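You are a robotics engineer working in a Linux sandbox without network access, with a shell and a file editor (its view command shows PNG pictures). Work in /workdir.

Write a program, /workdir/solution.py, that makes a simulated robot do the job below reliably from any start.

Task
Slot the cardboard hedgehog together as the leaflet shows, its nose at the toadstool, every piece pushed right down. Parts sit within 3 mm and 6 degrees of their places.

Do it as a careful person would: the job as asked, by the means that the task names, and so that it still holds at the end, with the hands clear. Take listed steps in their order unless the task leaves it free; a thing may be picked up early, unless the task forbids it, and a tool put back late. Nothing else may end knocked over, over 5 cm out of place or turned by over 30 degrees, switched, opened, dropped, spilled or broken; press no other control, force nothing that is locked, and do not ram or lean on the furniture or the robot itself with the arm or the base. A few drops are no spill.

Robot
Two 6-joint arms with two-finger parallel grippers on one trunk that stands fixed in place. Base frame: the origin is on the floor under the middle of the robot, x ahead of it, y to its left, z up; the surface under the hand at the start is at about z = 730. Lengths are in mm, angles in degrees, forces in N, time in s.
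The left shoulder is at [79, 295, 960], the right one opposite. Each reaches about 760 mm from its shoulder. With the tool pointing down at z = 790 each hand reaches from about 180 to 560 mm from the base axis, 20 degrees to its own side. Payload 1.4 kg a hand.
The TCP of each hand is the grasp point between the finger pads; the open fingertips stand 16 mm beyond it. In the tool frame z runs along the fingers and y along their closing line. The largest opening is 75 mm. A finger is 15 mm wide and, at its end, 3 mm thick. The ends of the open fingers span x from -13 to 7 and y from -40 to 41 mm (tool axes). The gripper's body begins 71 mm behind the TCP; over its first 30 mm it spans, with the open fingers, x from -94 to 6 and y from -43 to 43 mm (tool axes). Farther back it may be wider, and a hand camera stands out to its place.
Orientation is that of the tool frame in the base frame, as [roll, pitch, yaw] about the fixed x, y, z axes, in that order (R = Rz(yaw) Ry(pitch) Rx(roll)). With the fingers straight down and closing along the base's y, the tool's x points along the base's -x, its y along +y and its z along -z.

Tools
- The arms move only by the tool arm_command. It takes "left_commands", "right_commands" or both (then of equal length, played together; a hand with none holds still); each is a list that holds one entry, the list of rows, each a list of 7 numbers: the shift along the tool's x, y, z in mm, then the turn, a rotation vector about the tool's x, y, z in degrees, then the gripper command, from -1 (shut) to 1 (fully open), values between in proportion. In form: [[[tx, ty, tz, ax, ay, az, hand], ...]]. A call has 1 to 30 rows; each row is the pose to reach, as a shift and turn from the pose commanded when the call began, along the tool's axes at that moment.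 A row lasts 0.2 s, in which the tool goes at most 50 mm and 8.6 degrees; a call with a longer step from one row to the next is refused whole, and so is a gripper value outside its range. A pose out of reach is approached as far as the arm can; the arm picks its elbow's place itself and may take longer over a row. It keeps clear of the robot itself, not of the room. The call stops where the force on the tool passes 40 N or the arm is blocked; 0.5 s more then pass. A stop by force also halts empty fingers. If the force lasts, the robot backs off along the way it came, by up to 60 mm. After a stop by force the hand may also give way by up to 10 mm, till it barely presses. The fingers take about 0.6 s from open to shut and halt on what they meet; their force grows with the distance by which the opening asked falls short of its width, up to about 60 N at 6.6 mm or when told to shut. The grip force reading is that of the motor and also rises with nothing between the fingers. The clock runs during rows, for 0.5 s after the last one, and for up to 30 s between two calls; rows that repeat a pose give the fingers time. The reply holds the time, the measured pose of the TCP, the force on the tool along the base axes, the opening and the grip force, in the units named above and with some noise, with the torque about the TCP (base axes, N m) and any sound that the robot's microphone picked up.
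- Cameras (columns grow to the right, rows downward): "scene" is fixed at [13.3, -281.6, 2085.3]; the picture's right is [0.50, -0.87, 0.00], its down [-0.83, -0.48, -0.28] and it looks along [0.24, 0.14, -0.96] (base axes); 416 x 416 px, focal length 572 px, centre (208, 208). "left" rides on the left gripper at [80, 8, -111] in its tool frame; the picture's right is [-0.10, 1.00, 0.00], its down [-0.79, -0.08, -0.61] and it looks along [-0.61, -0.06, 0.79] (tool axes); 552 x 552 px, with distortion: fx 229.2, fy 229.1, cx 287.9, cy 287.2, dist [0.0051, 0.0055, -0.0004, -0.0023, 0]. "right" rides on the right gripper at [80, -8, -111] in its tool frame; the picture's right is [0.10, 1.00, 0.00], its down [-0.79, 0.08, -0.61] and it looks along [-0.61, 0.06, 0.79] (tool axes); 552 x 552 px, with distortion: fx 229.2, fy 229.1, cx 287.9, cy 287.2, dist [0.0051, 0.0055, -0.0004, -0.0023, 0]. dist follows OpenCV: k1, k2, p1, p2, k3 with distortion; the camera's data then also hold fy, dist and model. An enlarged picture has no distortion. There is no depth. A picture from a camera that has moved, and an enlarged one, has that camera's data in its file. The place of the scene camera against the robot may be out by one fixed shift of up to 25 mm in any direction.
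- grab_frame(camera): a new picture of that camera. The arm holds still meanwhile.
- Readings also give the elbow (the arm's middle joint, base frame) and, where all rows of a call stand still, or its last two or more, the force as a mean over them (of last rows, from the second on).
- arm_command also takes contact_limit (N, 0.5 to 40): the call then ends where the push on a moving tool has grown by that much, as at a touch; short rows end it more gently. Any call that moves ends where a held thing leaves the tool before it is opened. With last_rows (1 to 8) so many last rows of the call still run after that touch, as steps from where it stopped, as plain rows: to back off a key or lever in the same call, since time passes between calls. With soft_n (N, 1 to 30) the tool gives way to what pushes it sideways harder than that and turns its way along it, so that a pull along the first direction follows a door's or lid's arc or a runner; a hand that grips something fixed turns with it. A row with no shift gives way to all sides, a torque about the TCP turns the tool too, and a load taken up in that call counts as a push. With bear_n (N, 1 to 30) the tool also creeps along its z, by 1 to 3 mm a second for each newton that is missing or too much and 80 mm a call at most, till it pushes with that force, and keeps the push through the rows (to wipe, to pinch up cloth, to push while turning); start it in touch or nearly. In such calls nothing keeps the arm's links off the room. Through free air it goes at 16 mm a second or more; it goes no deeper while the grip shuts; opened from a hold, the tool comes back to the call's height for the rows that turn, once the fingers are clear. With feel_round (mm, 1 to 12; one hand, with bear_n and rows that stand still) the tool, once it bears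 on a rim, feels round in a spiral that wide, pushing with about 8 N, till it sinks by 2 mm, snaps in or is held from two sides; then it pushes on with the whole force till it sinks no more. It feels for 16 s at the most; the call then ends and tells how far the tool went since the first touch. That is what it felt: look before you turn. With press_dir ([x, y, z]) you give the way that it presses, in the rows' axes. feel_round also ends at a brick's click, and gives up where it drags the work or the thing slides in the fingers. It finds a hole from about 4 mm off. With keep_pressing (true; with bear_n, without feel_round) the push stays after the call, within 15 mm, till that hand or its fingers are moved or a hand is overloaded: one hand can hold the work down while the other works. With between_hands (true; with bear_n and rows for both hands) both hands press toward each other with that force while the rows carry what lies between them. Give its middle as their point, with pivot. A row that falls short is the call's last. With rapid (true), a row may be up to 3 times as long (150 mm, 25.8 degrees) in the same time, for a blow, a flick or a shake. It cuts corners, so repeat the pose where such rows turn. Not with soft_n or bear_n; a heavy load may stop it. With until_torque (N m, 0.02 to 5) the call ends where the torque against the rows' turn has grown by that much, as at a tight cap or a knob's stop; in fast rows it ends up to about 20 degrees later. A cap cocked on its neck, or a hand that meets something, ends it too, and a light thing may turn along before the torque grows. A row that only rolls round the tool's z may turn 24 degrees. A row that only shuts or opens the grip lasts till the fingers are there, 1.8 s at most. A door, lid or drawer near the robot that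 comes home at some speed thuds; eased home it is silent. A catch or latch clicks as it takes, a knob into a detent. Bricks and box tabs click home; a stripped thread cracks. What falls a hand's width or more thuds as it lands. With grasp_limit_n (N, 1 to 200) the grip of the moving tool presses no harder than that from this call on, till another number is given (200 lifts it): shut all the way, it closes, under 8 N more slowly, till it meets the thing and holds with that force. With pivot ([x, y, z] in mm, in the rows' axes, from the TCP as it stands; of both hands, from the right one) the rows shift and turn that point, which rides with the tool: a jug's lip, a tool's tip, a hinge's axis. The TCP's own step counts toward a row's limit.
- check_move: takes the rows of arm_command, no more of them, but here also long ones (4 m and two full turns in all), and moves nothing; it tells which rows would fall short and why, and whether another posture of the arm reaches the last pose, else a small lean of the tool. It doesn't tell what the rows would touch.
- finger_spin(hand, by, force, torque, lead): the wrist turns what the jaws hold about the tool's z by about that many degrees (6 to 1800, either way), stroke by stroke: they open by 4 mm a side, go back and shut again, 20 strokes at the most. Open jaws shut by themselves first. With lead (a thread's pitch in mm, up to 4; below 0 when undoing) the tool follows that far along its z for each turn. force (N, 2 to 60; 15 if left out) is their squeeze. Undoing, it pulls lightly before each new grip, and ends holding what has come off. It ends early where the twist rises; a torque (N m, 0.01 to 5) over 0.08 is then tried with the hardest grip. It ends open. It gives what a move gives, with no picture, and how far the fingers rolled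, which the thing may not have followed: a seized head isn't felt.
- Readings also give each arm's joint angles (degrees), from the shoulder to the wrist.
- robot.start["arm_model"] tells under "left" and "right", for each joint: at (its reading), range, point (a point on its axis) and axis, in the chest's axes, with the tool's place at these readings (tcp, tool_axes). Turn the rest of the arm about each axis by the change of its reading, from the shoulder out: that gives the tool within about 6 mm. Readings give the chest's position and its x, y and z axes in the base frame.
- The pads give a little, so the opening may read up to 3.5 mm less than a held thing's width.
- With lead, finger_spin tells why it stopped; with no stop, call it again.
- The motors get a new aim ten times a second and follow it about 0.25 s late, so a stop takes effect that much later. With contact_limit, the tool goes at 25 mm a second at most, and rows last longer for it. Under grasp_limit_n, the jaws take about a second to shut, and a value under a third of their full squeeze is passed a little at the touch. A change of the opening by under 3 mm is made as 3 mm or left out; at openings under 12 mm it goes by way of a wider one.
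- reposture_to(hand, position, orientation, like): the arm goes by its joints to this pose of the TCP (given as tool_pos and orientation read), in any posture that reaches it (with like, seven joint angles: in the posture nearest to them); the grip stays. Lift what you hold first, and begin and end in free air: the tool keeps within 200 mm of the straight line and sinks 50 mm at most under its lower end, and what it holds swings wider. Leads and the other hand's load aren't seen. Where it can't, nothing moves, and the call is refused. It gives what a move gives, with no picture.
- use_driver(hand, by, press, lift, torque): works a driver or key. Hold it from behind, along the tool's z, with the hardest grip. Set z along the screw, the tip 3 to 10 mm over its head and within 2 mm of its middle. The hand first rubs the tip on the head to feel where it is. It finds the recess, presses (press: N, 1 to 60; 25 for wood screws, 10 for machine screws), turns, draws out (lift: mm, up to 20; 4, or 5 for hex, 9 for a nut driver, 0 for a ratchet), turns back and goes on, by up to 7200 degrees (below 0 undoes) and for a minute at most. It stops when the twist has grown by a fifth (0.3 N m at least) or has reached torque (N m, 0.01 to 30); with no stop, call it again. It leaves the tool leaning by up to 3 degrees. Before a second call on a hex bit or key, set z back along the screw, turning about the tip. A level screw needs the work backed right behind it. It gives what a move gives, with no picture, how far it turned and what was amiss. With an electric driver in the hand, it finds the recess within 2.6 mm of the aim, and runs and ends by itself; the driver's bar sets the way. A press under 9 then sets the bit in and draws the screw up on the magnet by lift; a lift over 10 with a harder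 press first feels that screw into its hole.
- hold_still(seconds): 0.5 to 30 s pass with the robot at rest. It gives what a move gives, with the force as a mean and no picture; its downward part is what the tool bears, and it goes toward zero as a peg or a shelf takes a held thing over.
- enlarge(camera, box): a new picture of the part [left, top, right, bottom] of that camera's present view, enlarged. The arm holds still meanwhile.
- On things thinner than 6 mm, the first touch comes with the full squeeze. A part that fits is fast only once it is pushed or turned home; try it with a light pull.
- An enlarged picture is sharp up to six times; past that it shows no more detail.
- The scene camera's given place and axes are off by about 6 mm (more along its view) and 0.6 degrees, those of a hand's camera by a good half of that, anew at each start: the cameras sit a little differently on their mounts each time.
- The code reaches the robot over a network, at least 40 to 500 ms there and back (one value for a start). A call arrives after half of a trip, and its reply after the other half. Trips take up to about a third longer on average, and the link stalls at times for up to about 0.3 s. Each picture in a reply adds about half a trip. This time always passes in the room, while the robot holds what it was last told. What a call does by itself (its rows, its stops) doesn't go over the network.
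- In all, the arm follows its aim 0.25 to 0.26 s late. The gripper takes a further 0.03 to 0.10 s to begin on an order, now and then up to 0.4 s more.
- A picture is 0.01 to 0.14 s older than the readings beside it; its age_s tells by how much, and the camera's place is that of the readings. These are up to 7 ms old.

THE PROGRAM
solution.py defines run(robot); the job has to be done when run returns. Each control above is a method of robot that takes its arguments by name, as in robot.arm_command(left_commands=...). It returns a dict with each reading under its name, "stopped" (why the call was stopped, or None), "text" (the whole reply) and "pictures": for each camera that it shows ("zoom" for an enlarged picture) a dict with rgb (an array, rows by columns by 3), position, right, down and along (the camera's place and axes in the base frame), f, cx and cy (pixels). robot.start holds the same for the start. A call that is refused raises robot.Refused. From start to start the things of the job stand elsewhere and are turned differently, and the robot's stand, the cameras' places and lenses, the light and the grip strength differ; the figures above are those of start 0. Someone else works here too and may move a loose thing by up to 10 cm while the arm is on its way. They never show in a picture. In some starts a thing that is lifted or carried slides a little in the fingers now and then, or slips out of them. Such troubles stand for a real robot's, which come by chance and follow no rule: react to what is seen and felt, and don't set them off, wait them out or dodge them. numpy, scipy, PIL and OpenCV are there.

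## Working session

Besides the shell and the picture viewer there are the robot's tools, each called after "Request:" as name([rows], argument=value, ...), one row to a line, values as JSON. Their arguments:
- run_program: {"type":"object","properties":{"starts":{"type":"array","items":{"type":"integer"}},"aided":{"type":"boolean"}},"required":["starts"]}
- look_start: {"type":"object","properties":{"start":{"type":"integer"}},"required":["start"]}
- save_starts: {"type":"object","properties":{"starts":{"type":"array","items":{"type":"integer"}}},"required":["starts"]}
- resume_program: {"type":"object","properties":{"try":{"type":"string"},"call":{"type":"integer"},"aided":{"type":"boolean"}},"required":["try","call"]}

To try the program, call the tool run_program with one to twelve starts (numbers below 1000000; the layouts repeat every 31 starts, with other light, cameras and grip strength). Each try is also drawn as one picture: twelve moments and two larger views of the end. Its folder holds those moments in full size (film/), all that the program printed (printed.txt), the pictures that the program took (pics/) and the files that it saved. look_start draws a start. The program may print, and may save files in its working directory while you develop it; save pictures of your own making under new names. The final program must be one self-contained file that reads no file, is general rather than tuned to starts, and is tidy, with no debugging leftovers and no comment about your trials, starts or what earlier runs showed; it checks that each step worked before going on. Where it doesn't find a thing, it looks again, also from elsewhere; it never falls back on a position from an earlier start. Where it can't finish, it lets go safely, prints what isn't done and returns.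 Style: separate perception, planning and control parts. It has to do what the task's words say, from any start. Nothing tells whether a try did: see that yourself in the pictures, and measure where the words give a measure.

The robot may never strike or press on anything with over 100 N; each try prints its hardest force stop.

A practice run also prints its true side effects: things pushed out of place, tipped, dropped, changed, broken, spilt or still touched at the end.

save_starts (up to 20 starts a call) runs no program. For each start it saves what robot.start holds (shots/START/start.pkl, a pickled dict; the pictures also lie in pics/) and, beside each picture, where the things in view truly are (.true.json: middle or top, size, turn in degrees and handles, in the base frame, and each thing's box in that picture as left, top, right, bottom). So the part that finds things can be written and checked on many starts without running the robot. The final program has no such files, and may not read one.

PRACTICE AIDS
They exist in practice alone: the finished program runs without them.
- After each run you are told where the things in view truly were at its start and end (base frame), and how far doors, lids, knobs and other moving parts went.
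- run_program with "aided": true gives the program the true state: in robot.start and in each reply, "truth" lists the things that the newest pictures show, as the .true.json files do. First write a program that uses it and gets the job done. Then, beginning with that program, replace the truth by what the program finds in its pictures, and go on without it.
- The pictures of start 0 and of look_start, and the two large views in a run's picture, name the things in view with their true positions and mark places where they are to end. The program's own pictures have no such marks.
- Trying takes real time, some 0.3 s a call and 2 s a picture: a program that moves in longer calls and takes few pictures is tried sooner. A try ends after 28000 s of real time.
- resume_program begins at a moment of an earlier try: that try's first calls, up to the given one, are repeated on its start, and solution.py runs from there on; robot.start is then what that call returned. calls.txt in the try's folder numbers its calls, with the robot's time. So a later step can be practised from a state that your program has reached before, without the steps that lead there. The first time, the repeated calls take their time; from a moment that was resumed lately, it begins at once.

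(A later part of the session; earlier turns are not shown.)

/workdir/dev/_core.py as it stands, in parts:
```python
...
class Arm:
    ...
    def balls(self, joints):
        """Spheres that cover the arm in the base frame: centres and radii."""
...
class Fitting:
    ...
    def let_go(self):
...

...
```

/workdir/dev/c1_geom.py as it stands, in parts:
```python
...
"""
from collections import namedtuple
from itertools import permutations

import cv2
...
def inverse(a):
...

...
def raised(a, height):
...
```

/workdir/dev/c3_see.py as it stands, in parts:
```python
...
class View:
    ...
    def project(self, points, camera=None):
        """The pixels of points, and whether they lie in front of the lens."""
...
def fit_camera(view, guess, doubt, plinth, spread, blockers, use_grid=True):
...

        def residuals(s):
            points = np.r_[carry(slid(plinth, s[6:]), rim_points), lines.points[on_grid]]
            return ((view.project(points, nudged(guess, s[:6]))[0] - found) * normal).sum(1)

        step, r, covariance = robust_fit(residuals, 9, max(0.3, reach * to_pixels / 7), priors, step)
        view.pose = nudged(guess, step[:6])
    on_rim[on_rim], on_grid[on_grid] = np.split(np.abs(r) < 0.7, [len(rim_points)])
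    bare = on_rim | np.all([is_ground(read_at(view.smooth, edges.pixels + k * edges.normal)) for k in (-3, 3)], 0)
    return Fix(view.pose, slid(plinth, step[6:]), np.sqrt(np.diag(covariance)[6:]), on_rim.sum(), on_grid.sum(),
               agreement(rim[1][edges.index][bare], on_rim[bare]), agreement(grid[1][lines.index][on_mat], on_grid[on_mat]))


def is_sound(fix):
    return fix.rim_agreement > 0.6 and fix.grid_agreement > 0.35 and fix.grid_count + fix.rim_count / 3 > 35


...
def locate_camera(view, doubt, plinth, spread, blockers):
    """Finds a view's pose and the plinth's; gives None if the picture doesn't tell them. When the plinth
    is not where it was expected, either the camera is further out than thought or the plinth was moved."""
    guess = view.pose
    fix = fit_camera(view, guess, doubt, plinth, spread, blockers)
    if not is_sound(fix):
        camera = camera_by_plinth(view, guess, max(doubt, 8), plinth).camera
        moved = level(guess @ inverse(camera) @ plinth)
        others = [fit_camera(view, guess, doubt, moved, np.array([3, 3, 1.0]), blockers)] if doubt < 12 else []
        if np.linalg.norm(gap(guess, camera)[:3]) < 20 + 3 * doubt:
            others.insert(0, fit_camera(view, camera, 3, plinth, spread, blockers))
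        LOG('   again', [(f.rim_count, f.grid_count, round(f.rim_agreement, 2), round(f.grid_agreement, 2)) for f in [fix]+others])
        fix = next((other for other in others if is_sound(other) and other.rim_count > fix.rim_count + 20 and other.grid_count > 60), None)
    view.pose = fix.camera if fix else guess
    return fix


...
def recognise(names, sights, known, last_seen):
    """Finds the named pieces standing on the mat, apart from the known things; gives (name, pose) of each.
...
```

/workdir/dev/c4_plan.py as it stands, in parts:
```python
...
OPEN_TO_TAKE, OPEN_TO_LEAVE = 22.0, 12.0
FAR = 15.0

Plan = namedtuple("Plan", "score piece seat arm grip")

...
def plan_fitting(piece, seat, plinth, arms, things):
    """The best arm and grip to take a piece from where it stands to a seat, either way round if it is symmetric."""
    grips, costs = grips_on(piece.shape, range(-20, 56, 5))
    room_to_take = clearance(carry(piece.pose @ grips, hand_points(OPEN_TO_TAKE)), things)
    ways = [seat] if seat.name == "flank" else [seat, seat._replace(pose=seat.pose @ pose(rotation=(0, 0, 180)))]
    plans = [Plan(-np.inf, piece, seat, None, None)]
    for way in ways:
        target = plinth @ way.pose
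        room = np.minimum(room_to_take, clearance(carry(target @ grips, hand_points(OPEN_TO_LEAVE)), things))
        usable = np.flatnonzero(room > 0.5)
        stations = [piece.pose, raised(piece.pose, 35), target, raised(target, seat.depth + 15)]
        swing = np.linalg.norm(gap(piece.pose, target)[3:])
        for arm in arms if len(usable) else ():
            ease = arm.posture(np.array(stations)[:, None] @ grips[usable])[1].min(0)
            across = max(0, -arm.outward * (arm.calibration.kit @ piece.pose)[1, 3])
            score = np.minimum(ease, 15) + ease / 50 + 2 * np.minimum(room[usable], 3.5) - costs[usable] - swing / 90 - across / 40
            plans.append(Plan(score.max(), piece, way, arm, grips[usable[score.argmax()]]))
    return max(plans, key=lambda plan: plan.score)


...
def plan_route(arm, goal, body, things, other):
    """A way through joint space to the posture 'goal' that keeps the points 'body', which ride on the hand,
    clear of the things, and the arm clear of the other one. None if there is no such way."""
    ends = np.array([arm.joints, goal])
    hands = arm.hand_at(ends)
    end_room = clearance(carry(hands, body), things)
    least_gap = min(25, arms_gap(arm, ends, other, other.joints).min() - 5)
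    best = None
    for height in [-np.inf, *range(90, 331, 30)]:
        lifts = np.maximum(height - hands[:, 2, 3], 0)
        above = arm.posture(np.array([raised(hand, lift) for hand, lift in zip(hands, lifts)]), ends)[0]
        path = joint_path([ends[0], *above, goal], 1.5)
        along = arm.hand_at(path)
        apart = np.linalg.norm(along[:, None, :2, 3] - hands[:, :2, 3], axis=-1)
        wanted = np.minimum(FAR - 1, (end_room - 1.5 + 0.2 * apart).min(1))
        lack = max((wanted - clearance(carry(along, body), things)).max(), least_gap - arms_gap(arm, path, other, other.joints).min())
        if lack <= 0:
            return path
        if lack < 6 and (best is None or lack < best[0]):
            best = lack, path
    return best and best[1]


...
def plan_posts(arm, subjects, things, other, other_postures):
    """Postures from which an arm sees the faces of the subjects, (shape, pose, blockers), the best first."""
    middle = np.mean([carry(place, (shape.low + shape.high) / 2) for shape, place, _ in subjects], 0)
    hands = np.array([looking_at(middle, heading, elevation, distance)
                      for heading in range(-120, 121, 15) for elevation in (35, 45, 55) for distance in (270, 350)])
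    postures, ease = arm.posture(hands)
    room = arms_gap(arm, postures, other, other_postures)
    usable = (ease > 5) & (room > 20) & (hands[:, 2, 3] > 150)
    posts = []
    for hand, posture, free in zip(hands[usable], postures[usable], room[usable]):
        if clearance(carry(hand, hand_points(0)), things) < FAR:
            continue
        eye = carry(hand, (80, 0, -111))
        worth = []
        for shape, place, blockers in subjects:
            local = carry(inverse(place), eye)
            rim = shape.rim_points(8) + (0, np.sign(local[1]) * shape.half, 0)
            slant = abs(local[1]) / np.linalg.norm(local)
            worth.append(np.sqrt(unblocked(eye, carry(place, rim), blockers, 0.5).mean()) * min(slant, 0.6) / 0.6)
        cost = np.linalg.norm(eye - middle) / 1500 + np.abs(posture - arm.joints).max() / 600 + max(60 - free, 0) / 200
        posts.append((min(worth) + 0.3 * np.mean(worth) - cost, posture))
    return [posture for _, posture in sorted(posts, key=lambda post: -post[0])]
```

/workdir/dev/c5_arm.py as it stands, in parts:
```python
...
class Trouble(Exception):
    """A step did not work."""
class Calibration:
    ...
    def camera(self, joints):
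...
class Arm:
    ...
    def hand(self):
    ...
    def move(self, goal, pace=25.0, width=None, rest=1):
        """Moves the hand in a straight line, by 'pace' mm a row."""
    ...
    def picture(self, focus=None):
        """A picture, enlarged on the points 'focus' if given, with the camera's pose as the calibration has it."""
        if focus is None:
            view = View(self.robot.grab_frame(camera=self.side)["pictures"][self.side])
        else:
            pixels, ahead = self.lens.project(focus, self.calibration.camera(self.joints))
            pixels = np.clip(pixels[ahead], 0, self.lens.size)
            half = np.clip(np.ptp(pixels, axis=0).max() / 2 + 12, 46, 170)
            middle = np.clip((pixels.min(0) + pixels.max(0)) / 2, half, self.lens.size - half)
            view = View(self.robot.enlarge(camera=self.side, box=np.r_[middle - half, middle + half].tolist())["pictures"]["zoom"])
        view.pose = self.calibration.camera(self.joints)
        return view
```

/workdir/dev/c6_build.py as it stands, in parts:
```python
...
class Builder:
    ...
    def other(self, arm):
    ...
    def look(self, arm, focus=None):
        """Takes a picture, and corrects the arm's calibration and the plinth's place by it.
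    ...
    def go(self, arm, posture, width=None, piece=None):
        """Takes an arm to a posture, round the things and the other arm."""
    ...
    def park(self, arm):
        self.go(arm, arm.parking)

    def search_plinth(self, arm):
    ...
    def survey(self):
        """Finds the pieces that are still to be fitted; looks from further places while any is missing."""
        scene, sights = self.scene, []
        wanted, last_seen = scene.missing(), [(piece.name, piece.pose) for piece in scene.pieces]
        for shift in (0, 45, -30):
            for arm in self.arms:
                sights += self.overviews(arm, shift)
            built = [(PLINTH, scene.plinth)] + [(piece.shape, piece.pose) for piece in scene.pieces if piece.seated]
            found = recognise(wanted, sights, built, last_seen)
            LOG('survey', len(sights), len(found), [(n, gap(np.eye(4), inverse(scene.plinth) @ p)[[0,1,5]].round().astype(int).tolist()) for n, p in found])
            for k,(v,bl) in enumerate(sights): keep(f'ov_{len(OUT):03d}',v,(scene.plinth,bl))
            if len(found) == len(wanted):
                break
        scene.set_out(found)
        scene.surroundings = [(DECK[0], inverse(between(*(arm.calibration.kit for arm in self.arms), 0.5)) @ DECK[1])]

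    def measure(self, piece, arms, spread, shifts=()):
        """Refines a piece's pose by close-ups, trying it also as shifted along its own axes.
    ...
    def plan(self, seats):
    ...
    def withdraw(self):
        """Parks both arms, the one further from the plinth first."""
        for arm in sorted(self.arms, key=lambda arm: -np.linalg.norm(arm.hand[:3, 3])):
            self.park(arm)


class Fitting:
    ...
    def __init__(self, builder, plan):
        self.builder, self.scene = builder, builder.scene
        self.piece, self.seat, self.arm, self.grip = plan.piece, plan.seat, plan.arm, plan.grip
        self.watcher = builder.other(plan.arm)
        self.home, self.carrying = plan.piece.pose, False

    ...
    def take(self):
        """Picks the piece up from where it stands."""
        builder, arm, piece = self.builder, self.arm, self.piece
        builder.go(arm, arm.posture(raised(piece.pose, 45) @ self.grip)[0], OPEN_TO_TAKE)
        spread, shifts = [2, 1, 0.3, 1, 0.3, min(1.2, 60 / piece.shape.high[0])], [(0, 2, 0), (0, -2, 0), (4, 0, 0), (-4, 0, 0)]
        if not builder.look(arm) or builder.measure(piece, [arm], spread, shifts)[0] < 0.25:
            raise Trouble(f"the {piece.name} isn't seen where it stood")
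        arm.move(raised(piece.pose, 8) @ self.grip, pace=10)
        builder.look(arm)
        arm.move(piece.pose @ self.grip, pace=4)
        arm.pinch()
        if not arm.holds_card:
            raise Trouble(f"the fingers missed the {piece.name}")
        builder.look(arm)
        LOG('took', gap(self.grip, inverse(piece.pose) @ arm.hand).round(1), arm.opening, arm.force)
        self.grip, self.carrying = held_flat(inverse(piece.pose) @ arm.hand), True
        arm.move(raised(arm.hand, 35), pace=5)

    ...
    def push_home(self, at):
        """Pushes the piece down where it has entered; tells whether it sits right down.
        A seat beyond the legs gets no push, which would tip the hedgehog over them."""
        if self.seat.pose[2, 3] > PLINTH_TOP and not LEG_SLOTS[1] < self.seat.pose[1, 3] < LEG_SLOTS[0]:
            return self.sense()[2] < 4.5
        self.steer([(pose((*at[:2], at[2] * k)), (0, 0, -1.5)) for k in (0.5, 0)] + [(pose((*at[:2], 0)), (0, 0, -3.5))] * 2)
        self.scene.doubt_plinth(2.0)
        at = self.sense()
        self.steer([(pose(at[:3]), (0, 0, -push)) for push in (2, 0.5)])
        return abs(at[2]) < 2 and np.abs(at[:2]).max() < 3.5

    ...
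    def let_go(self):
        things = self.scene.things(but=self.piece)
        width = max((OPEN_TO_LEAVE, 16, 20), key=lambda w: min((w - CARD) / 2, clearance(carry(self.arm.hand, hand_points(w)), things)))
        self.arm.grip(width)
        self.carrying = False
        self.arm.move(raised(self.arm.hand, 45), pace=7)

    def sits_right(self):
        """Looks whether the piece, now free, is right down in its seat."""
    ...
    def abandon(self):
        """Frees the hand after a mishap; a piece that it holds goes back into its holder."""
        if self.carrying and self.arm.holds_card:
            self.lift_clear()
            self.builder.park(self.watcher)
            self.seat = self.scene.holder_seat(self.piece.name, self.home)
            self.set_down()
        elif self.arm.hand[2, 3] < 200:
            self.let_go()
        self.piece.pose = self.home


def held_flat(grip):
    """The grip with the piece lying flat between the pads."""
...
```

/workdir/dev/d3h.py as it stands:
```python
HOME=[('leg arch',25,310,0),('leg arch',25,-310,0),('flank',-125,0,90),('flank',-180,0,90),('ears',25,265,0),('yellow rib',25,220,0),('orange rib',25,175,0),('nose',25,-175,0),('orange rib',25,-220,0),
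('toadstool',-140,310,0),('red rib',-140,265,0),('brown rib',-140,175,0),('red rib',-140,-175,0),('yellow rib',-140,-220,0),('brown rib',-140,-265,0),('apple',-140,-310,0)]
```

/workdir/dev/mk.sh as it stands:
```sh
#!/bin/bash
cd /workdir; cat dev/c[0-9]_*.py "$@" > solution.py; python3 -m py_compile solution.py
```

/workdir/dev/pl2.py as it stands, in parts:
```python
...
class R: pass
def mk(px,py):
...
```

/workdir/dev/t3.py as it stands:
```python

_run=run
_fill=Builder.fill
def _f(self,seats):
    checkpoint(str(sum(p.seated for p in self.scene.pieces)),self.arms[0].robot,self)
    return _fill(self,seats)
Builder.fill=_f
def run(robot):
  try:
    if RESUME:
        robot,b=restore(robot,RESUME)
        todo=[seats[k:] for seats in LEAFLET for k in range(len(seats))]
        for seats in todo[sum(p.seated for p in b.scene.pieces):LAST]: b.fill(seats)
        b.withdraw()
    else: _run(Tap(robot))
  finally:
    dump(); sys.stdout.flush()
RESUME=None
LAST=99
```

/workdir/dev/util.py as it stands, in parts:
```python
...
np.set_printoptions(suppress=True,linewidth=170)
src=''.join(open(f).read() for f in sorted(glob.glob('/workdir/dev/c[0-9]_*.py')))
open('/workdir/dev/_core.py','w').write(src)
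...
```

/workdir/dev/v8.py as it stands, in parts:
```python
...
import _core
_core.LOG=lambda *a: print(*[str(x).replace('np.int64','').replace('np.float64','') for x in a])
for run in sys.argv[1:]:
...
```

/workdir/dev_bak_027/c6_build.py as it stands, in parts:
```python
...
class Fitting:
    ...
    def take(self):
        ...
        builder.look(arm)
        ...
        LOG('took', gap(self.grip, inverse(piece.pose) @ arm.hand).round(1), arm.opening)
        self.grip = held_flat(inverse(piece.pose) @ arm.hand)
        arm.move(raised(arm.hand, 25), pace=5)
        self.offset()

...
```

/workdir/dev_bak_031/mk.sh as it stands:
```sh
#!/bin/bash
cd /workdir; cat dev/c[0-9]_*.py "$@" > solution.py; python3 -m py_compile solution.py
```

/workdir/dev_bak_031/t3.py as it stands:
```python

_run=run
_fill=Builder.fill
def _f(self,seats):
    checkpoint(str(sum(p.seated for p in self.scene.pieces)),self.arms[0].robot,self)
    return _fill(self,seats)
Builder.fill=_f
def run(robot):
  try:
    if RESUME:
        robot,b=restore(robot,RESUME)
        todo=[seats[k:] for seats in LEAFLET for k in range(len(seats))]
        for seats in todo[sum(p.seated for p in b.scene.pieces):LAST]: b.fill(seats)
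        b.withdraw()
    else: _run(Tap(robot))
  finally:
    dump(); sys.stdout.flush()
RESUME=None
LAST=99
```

View /workdir/pics/b2.png

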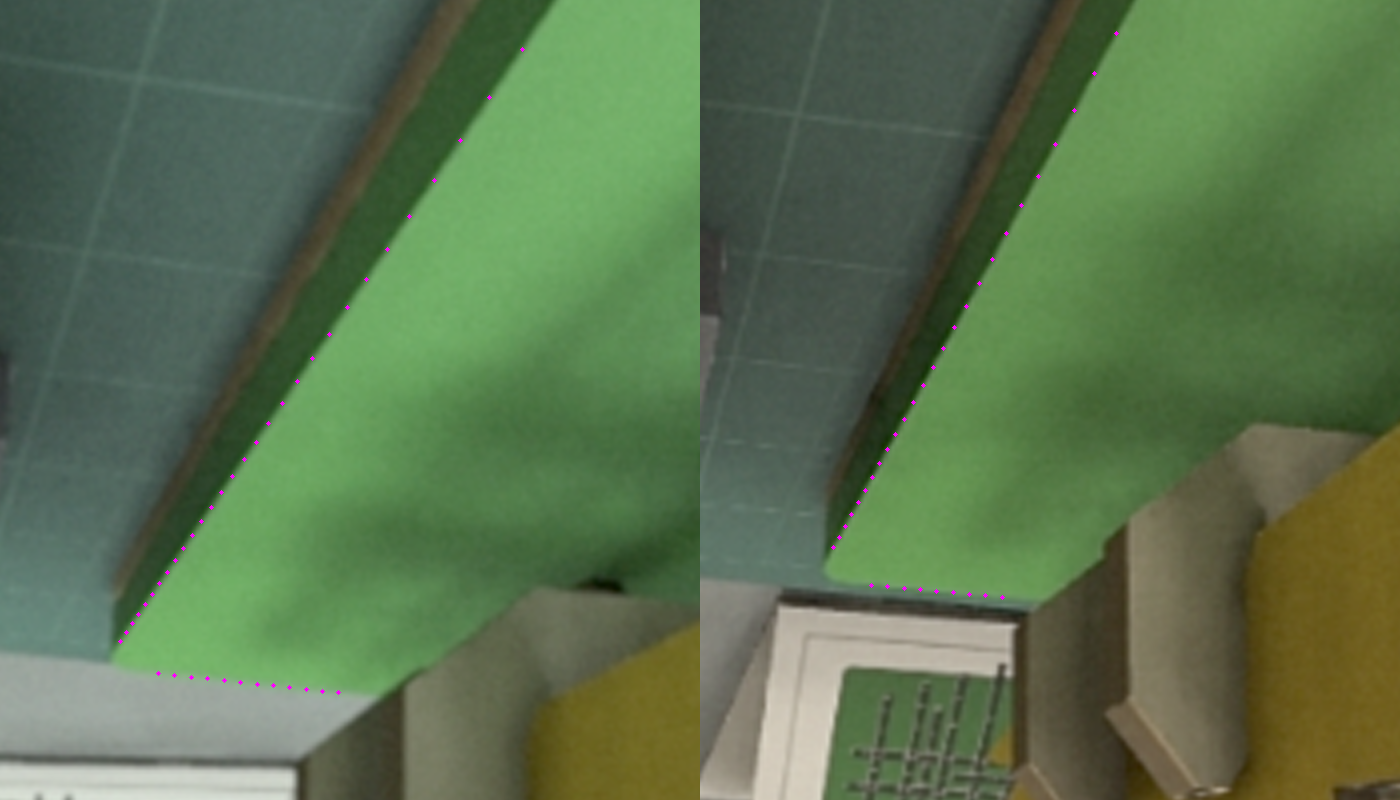

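```bash
cd /workdir/dev; cat > g1.py <<'EOF'
from pl2 import *
import re
b=mk(425,-100); L,R=b.arms
rows=[]
for f in sorted(glob.glob('/workdir/runs/032*/log.txt')):
    q={'l':L.parking,'r':R.parking}
    for i,l in enumerate(open(f)):
        m=re.match(r'\s+J (\w) (\d+) \[([^\]]*)\] \[([^\]]*)\]',l)
        if m:
            q[m[1]]=np.array(m[3].split(),float); e=np.abs(np.array(m[4].split(),float)).max()
            (a,ra),(c,rc)=L.balls(q['l']),R.balls(q['r'])
            D=np.linalg.norm(a[:,None]-c,axis=-1)-ra[:,None]-rc
            rows.append((D.min().round(),e,f[18:26],i,m[1],np.unravel_index(D.argmin(),D.shape)))
rows.sort(key=lambda r:r[0])
for r in rows[:12]: print(*r)
print(sorted([(r[1],r[0],r[2],r[3]) for r in rows])[-8:])
print(np.percentile([r[0] for r in rows],[0.1,1,5,20]))
EOF
python3 g1.py | sed 's/np.int64//g;s/np.float64//g'; tail -8 ../runs/032_start93/calls.txt
```

```text
20.0 0.3 start201 469 l ((10), (13))
20.0 0.4 start201 490 l ((10), (13))
20.0 61.8 start93/ 793 r ((14), (11))
21.0 0.6 start201 464 l ((10), (13))
21.0 0.4 start201 473 l ((10), (13))
21.0 0.1 start93/ 796 r ((14), (11))
21.0 10.3 start93/ 797 r ((14), (11))
22.0 0.4 start202 695 r ((11), (13))
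22.0 0.3 start218 470 l ((10), (13))
22.0 0.5 start218 475 l ((10), (13))
22.0 0.4 start93/ 587 l ((11), (11))
23.0 0.4 start110 576 l ((11), (11))
[((4.7), (69.0), 'start202', 37), ((4.9), (70.0), 'start202', 35), ((5.0), (70.0), 'start202', 34), ((5.1), (127.0), 'start200', 33), ((5.4), (127.0), 'start200', 34), ((5.6), (126.0), 'start200', 36), ((10.3), (21.0), 'start93/', 797), ((61.8), (20.0), 'start93/', 793)]
[21. 30. 45. 62.]
562 875.8 s enlarge
563 880.8 s arm_command
564 881.0 s grab_frame
565 883.6 s arm_command
566 885.4 s arm_command
567 886.3 s arm_command
568 891.3 s arm_command
569 894.1 s arm_command
```

```bash
cd /workdir; cat > dev/an.py <<'EOF'
import glob,re,sys
import numpy as np
np.set_printoptions(suppress=True,linewidth=170)
V='-v' in sys.argv
sits=[];took=[]
for f in sorted(sum([glob.glob(f'/workdir/runs/{a}*/log.txt') for a in sys.argv[1:] if a[0]!='-'],[])):
    L=[l for l in open(f).read().split('\n') if not l.startswith('     J')]; tag=f.split('/')[-2][9:]; cur=''; out=[]
    for i,l in enumerate(L):
        if l.startswith('====='): cur=' '.join(l.split('[')[0].split()[1:-1])
        m=re.match(r'measure ([a-z ]+) \[([^\]]*)\] \[([^\]]*)\] (.*)',l)
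        if m:
            d=np.array(m[2].split(),float); s=np.array(m[3].split(),float)
            if L[i+1].startswith('SITS'):
                sits.append(np.r_[np.abs(d),s])
                if np.abs(d).max()>1.8 or s.max()<0.5: out.append(f'sits {cur} {d} {s}')
            elif len(s)==1:
                if np.abs(d[:3]).max()>3 or s[0]<0.45 or abs(d[1])>1.5: out.append(f'take {cur} {d} {s}')
            elif np.abs(d).max()>3.5 or s[0]<0.4 or s[1]<0.3: out.append(f'grip {cur} {d} {s}')
        m=re.match(r'took \[([^\]]*)\] (\S+)',l)
        if m:
            d=np.array(m[1].split(),float); took.append(np.abs(d))
            if abs(d[1])>1.5 or np.abs(d).max()>3: out.append(f'took {cur} {d}')
        if re.match('RETRY|REPOST|MISHAP|STOPPED',l): out.append(f'{l[:90]} ({cur})')
    n=sum('UNSOUND' in l for l in L); dt=sum('DETOUR' in l for l in L)
    print(tag,f'unsound {n} detours {dt}:','; '.join(dict.fromkeys(out))[:600 if not V else 5000])
print('sits',len(sits),np.max(sits,0).round(1),np.min(sits,0)[6:].round(2)); print('took',np.percentile(took,[50,99,100],axis=0).round(1).tolist())
EOF
python3 dev/an.py 032
```

```text
105 unsound 24 detours 2: RETRY (nose left); RETRY (apple right); MISHAP the apple won't go in (apple right); take apple right [-5.2  0.1  0.3  0.   0.  -0.5] [0.88]
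110 unsound 2 detours 0: take leg arch left [ 3.2 -0.2  0.4 -0.3  0.3  0.2] [0.66]; take flank right [ 4.  -0.3  0.2 -0.2  0.  -0.1] [0.75]; sits brown rib right [ 0.5  2.1 -1.2  0.4 -0.2 -0.4] [0.64 0.36]
113 unsound 2 detours 1: take toadstool left [ 4.   0.3 -0.1 -0.1  0.  -0.4] [0.84]; grip toadstool left [-4.4 -0.   0.3  0.1  0.2  0.3] [0.71 0.6 ]
123 unsound 8 detours 1: take toadstool left [ 0.3  1.7 -0.   1.6 -0.   0.8] [0.66]; MISHAP the apple isn't seen where it stood (apple right)
193 unsound 4 detours 0: MISHAP the nose isn't seen where it stood (nose right)
200 unsound 5 detours 1: take leg arch left [ 3.5 -0.  -0.1 -0.1 -0.2  0. ] [0.83]
201 unsound 2 detours 2: take flank right [ 6.1 -0.2  0.6 -0.8  0.2 -0.1] [0.66]; take nose right [-4.4 -0.5  0.3 -0.6  0.  -0.5] [0.92]
202 unsound 1 detours 0: grip flank right [-0.6  0.1 -4.9 -0.   0.8  0. ] [0.62 0.7 ]; take toadstool left [ 4.3  0.4  0.   0.1  0.  -1.6] [0.8]
205 unsound 4 detours 1: 
208 unsound 1 detours 2: 
218 unsound 1 detours 1: 
93 unsound 1 detours 2: take toadstool left [ 0.6  2.  -0.1  1.9  0.  -0.1] [0.81]; STOPPED None [-61.8  42.  -23.8  30.4  -9.9 -30.7] (apple right); MISHAP the right arm was held up (it lags behind its aim) (apple right); STOPPED None [-0.1 -1.1 -9.5 10.3 -0.1 -0.1] (apple right)
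sits 185 [1.2 2.1 1.3 0.8 0.6 0.6 1.  0.9] [0.35 0.35]
took [[0.5, 0.3, 0.7, 0.1, 0.1, 0.1], [2.2, 0.9, 2.5, 0.4, 0.4, 0.4], [2.5, 1.0, 2.9, 0.6, 0.5, 0.5]]
```

```bash
cd /workdir; grep -v "     J" runs/032_start105/log.txt | grep -B16 -m1 RETRY | cut -c1-150; grep -h -B1 UNSOUND runs/032*/log.txt | grep again | sed 's/[()]//g' | awk '{print $2,$3,$4,$5}' | sort | uniq -c | sort -k2 | awk '{printf "%s;", $0}' | tr -s ' '
```

```text
right look [-0.4 -0.3 -0.  -0.1  0.1 -0.2] doubt 6.8 1.2 58 144 1.0 0.83 [ 9.7 -0.1 -0.1]
right look [ 0.4 -0.   0.3 -0.   0.1  0. ] doubt 3.0 0.1 44 271 1.0 0.82 [10.  -0.4  0. ]
left look [-1.1 -0.9 -0.3 -0.   0.1  0. ] doubt 5.9 1.9 75 331 1.0 0.81 [ 9.9 -0.2  0. ]
  at [ 0.5  0.2 36.7  0.1  0.4  0.1] [3.4, -1.6, 0.1]
measure nose [0.  0.2 0.2 0.2 0.  0. ] [0.97 0.74] []
  glided [ 0.  0. 23.] [-0.7  0.3 24.3 -0.1  0.3  0.1] [0.2, -0.3, 0.0]
left look [ 0.9  0.4  0.8 -0.1 -0.1  0.1] doubt 3.1 1.6 73 306 1.0 0.84 [ 9.9 -0.1  0. ]
  at [-1.7 -0.1 25.4  0.   0.4  0.2] [0.2, -0.3, 0.0]
  glided [ 0.  0. 23.] [ 0.  -0.3 22.6 -0.1 -0.1 -0.1] [0.4, -0.7, 0.4]
left look [ 0.1  0.1 -0.1  0.  -0.   0. ] doubt 3.0 0.2 74 334 1.0 0.88 [ 9.9 -0.1  0. ]
  at [-0.1 -0.4 22.5 -0.1 -0.1 -0.1] [0.4, -0.7, 0.4]
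  glided [ 0.  0. 16.] [ 0.  -0.3 15.8  0.  -0.2 -0.1] [0.7, -0.9, 0.7]
  glided [0. 0. 9.] [ 0.   0.4  8.4 -0.1  0.   0. ] [-1.7, 0.6, 0.7]
  glided [0. 0. 2.] [-1.1  0.7  4.8  0.1  0.1 -0.1] [0.2, 0.2, 0.7]
left look [-0.5 -0.6  0.1  0.  -0.  -0.1] doubt 3.2 0.9 74 326 1.0 0.85 [10.  -0.1  0. ]
  at [-0.6  1.4  5.1  0.1  0.2 -0.2] [0.2, 0.2, 0.7]
RETRY
 1 [0, 17, 1.0, 0.47,; 1 [0, 21, 1.0, 0.56,; 1 [0, 21, 1.0, 0.67,; 1 [0, 21, 1.0, 0.68,; 1 [0, 22, 1.0, 0.7,; 1 [0, 22, 1.0, 0.71,; 1 [0, 22, 1.0, 0.72,; 1 [0, 23, 1.0, 0.64,; 1 [0, 23, 1.0, 0.75,; 1 [0, 24, 1.0, 0.55,; 1 [0, 24, 1.0, 0.71,; 1 [0, 24, 1.0, 0.72,; 1 [0, 25, 1.0, 0.65,; 2 [0, 25, 1.0, 0.68,; 1 [0, 25, 1.0, 0.71,; 1 [0, 25, 1.0, 0.72,; 1 [0, 26, 1.0, 0.68,; 1 [0, 26, 1.0, 0.7,; 1 [0, 26, 1.0, 0.71,; 1 [0, 26, 1.0, 0.75,; 1 [0, 27, 1.0, 0.8,; 1 [0, 30, 1.0, 0.49,; 1 [27, 30, 0.8, 0.2,; 1 [30, 230, 0.38, 0.92,; 1 [30, 233, 0.38, 0.9,; 1 [30, 234, 0.38, 0.87,; 1 [30, 238, 0.38, 0.9,; 1 [31, 210, 0.33, 0.77,; 1 [31, 222, 0.33, 0.8,; 1 [31, 223, 0.32, 0.77,; 1 [31, 229, 0.32, 0.77,; 1 [33, 212, 0.44, 0.64,; 1 [35, 210, 0.5, 0.67,; 1 [44, 181, 0.77, 0.28,; 1 [45, 206, 0.81, 0.3,; 1 [56, 208, 0.88, 0.28,; 1 [58, 0, 1.0, 1.0,; 1 [58, 187, 0.86, 0.29,; 1 [59, 0, 1.0, 1.0,; 1 [60, 0, 1.0, 1.0,; 1 [62, 0, 1.0, 1.0,; 1 [65, 0, 1.0, 1.0,; 2 [66, 0, 1.0, 1.0,; 1 [75, 0, 1.0, 1.0,; 1 [81, 0, 1.0, 1.0,; 8 [98, 0, 1.0, 1.0,;
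```

```bash
cd /workdir; cat > dev/ed.py <<'EOF'
def sub(f,a,b,n=1):
    s=open(f).read(); assert s.count(a)>=1,(f,a); assert n!=1 or s.count(a)==1,(f,a,s.count(a)); open(f,'w').write(s.replace(a,b))
G,K,S,P,A,B,R=['/workdir/dev/'+f for f in ('c1_geom.py','c2_kit.py','c3_see.py','c4_plan.py','c5_arm.py','c6_build.py','c7_run.py')]
EOF
cd dev; python3 - <<'EOF'
from ed import *
sub(S,'fix.grid_count + fix.rim_count / 3 > 35','fix.grid_count + 0.7 * fix.rim_count > 35')
sub(S,'for k in (-3, 3)], 0)\n    return Fix','for k in (-7, -3, 3)], 0)\n    return Fix')
sub(S,'''        fix = next((other for other in others if is_sound(other) and other.rim_count > fix.rim_count + 20 and other.grid_count > 60), None)
''','''        by_grid = fix if doubt < 8 and fix.grid_count > 100 and fix.grid_agreement > 0.6 else None
        fix = next((other for other in others if is_sound(other) and other.rim_count > fix.rim_count + 20 and other.grid_count > 60), by_grid)
''')
sub(P,'range(-20, 56, 5)','range(-20, 51, 5)')
sub(P,'least_gap = min(25, ','least_gap = min(ARMS_APART, ')
sub(P,'(room > 20)','(room > ARMS_APART)')
sub(P,'FAR = 15.0\n','FAR = 15.0\nARMS_APART = 35.0\n')
sub(A,'''            pixels, ahead = self.lens.project(focus, self.calibration.camera(self.joints))
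            pixels = np.clip(pixels[ahead], 0, self.lens.size)
''','''            pixels = np.clip(self.lens.project(focus, self.calibration.camera(self.joints))[0], 0, self.lens.size)
''')
sub(B,'''        spread, shifts = [2, 1, 0.3, 1, 0.3, min(1.2, 60 / piece.shape.high[0])], [(0, 2, 0), (0, -2, 0), (4, 0, 0), (-4, 0, 0)]
        if not builder.look(arm) or builder.measure(piece, [arm], spread, shifts)[0] < 0.25:
            raise Trouble(f"the {piece.name} isn't seen where it stood")
''','''        builder.look(arm)
        spread = [1.2, 1, 0.3, 1, 0.3, min(1.2, 60 / piece.shape.high[0])]
        if builder.measure(piece, [arm], spread, [(0, 2, 0), (0, -2, 0)])[0] < 0.25:
            raise Trouble(f"the {piece.name} isn't seen where it stood")
        self.engaged = True
''')
sub(B,'''        self.grip, self.carrying = held_flat(inverse(piece.pose) @ arm.hand), True
''','''        self.grip = held_flat(inverse(piece.pose) @ arm.hand)
''')
sub(B,'self.home, self.carrying = plan.piece.pose, False','self.home, self.engaged = plan.piece.pose, False')
sub(B,'''        self.carrying = False
        self.arm.move(raised(self.arm.hand, 45), pace=7)
''','''        self.arm.move(raised(self.arm.hand, 45), pace=7)
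        self.engaged = False
''')
sub(B,'if self.carrying and self.arm.holds_card:','if self.arm.holds_card:')
sub(B,'elif self.arm.hand[2, 3] < 200:','elif self.engaged:')
sub(B,'return abs(at[2]) < 2 and','return -4.5 < at[2] < 2 and')
sub(B,'''        """Parks both arms, the one further from the plinth first."""
        for arm in sorted(self.arms, key=lambda arm: -np.linalg.norm(arm.hand[:3, 3])):
            self.park(arm)
''','''        """Parks both arms, the one further from the plinth first unless the other is in its way."""
        near, far = sorted(self.arms, key=lambda arm: np.linalg.norm(arm.hand[:3, 3]))
        with suppress(Trouble):
            self.park(far)
        self.park(near)
        self.park(far)
''')
sub(B,'''        self.go(arm, arm.parking)
''','''        if np.abs(arm.joints - arm.parking).max() > 2:
            self.go(arm, arm.parking)
''')
sub(G,'from collections import namedtuple\n','from collections import namedtuple\nfrom contextlib import suppress\n')
sub(B,'found = recognise(wanted, sights, built, last_seen)','found = recognise(wanted, sights, built, last_seen) if sights else []')
EOF
grep -n "Probes:" -A3 c3_see.py | head -5; sed -n '/def lift_clear/,/def sits_right/p' c6_build.py
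```

```text
51:class Probes:
52-    """Colour profiles across projected edge samples; their offsets grow towards the edge's left."""
53-    PAD = 10
54-
    def lift_clear(self):
        lift = self.seat.depth + 14 - self.offset()[2]
        if lift > 2:
            self.arm.move(raised(self.arm.hand, lift), pace=4)
            self.offset()

    def let_go(self):
        things = self.scene.things(but=self.piece)
        width = max((OPEN_TO_LEAVE, 16, 20), key=lambda w: min((w - CARD) / 2, clearance(carry(self.arm.hand, hand_points(w)), things)))
        self.arm.grip(width)
        self.arm.move(raised(self.arm.hand, 45), pace=7)
        self.engaged = False

    def sits_right(self):
```

```bash
cd /workdir/dev; python3 - <<'EOF'
from ed import *
sub(B,'''        elif self.engaged:
            self.let_go()
''','''        elif self.engaged:
            with suppress(Trouble):
                self.let_go()
''')
EOF
cd ..; dev/mk.sh dev/h.py dev/t3.py
```

```text
(no output)
```

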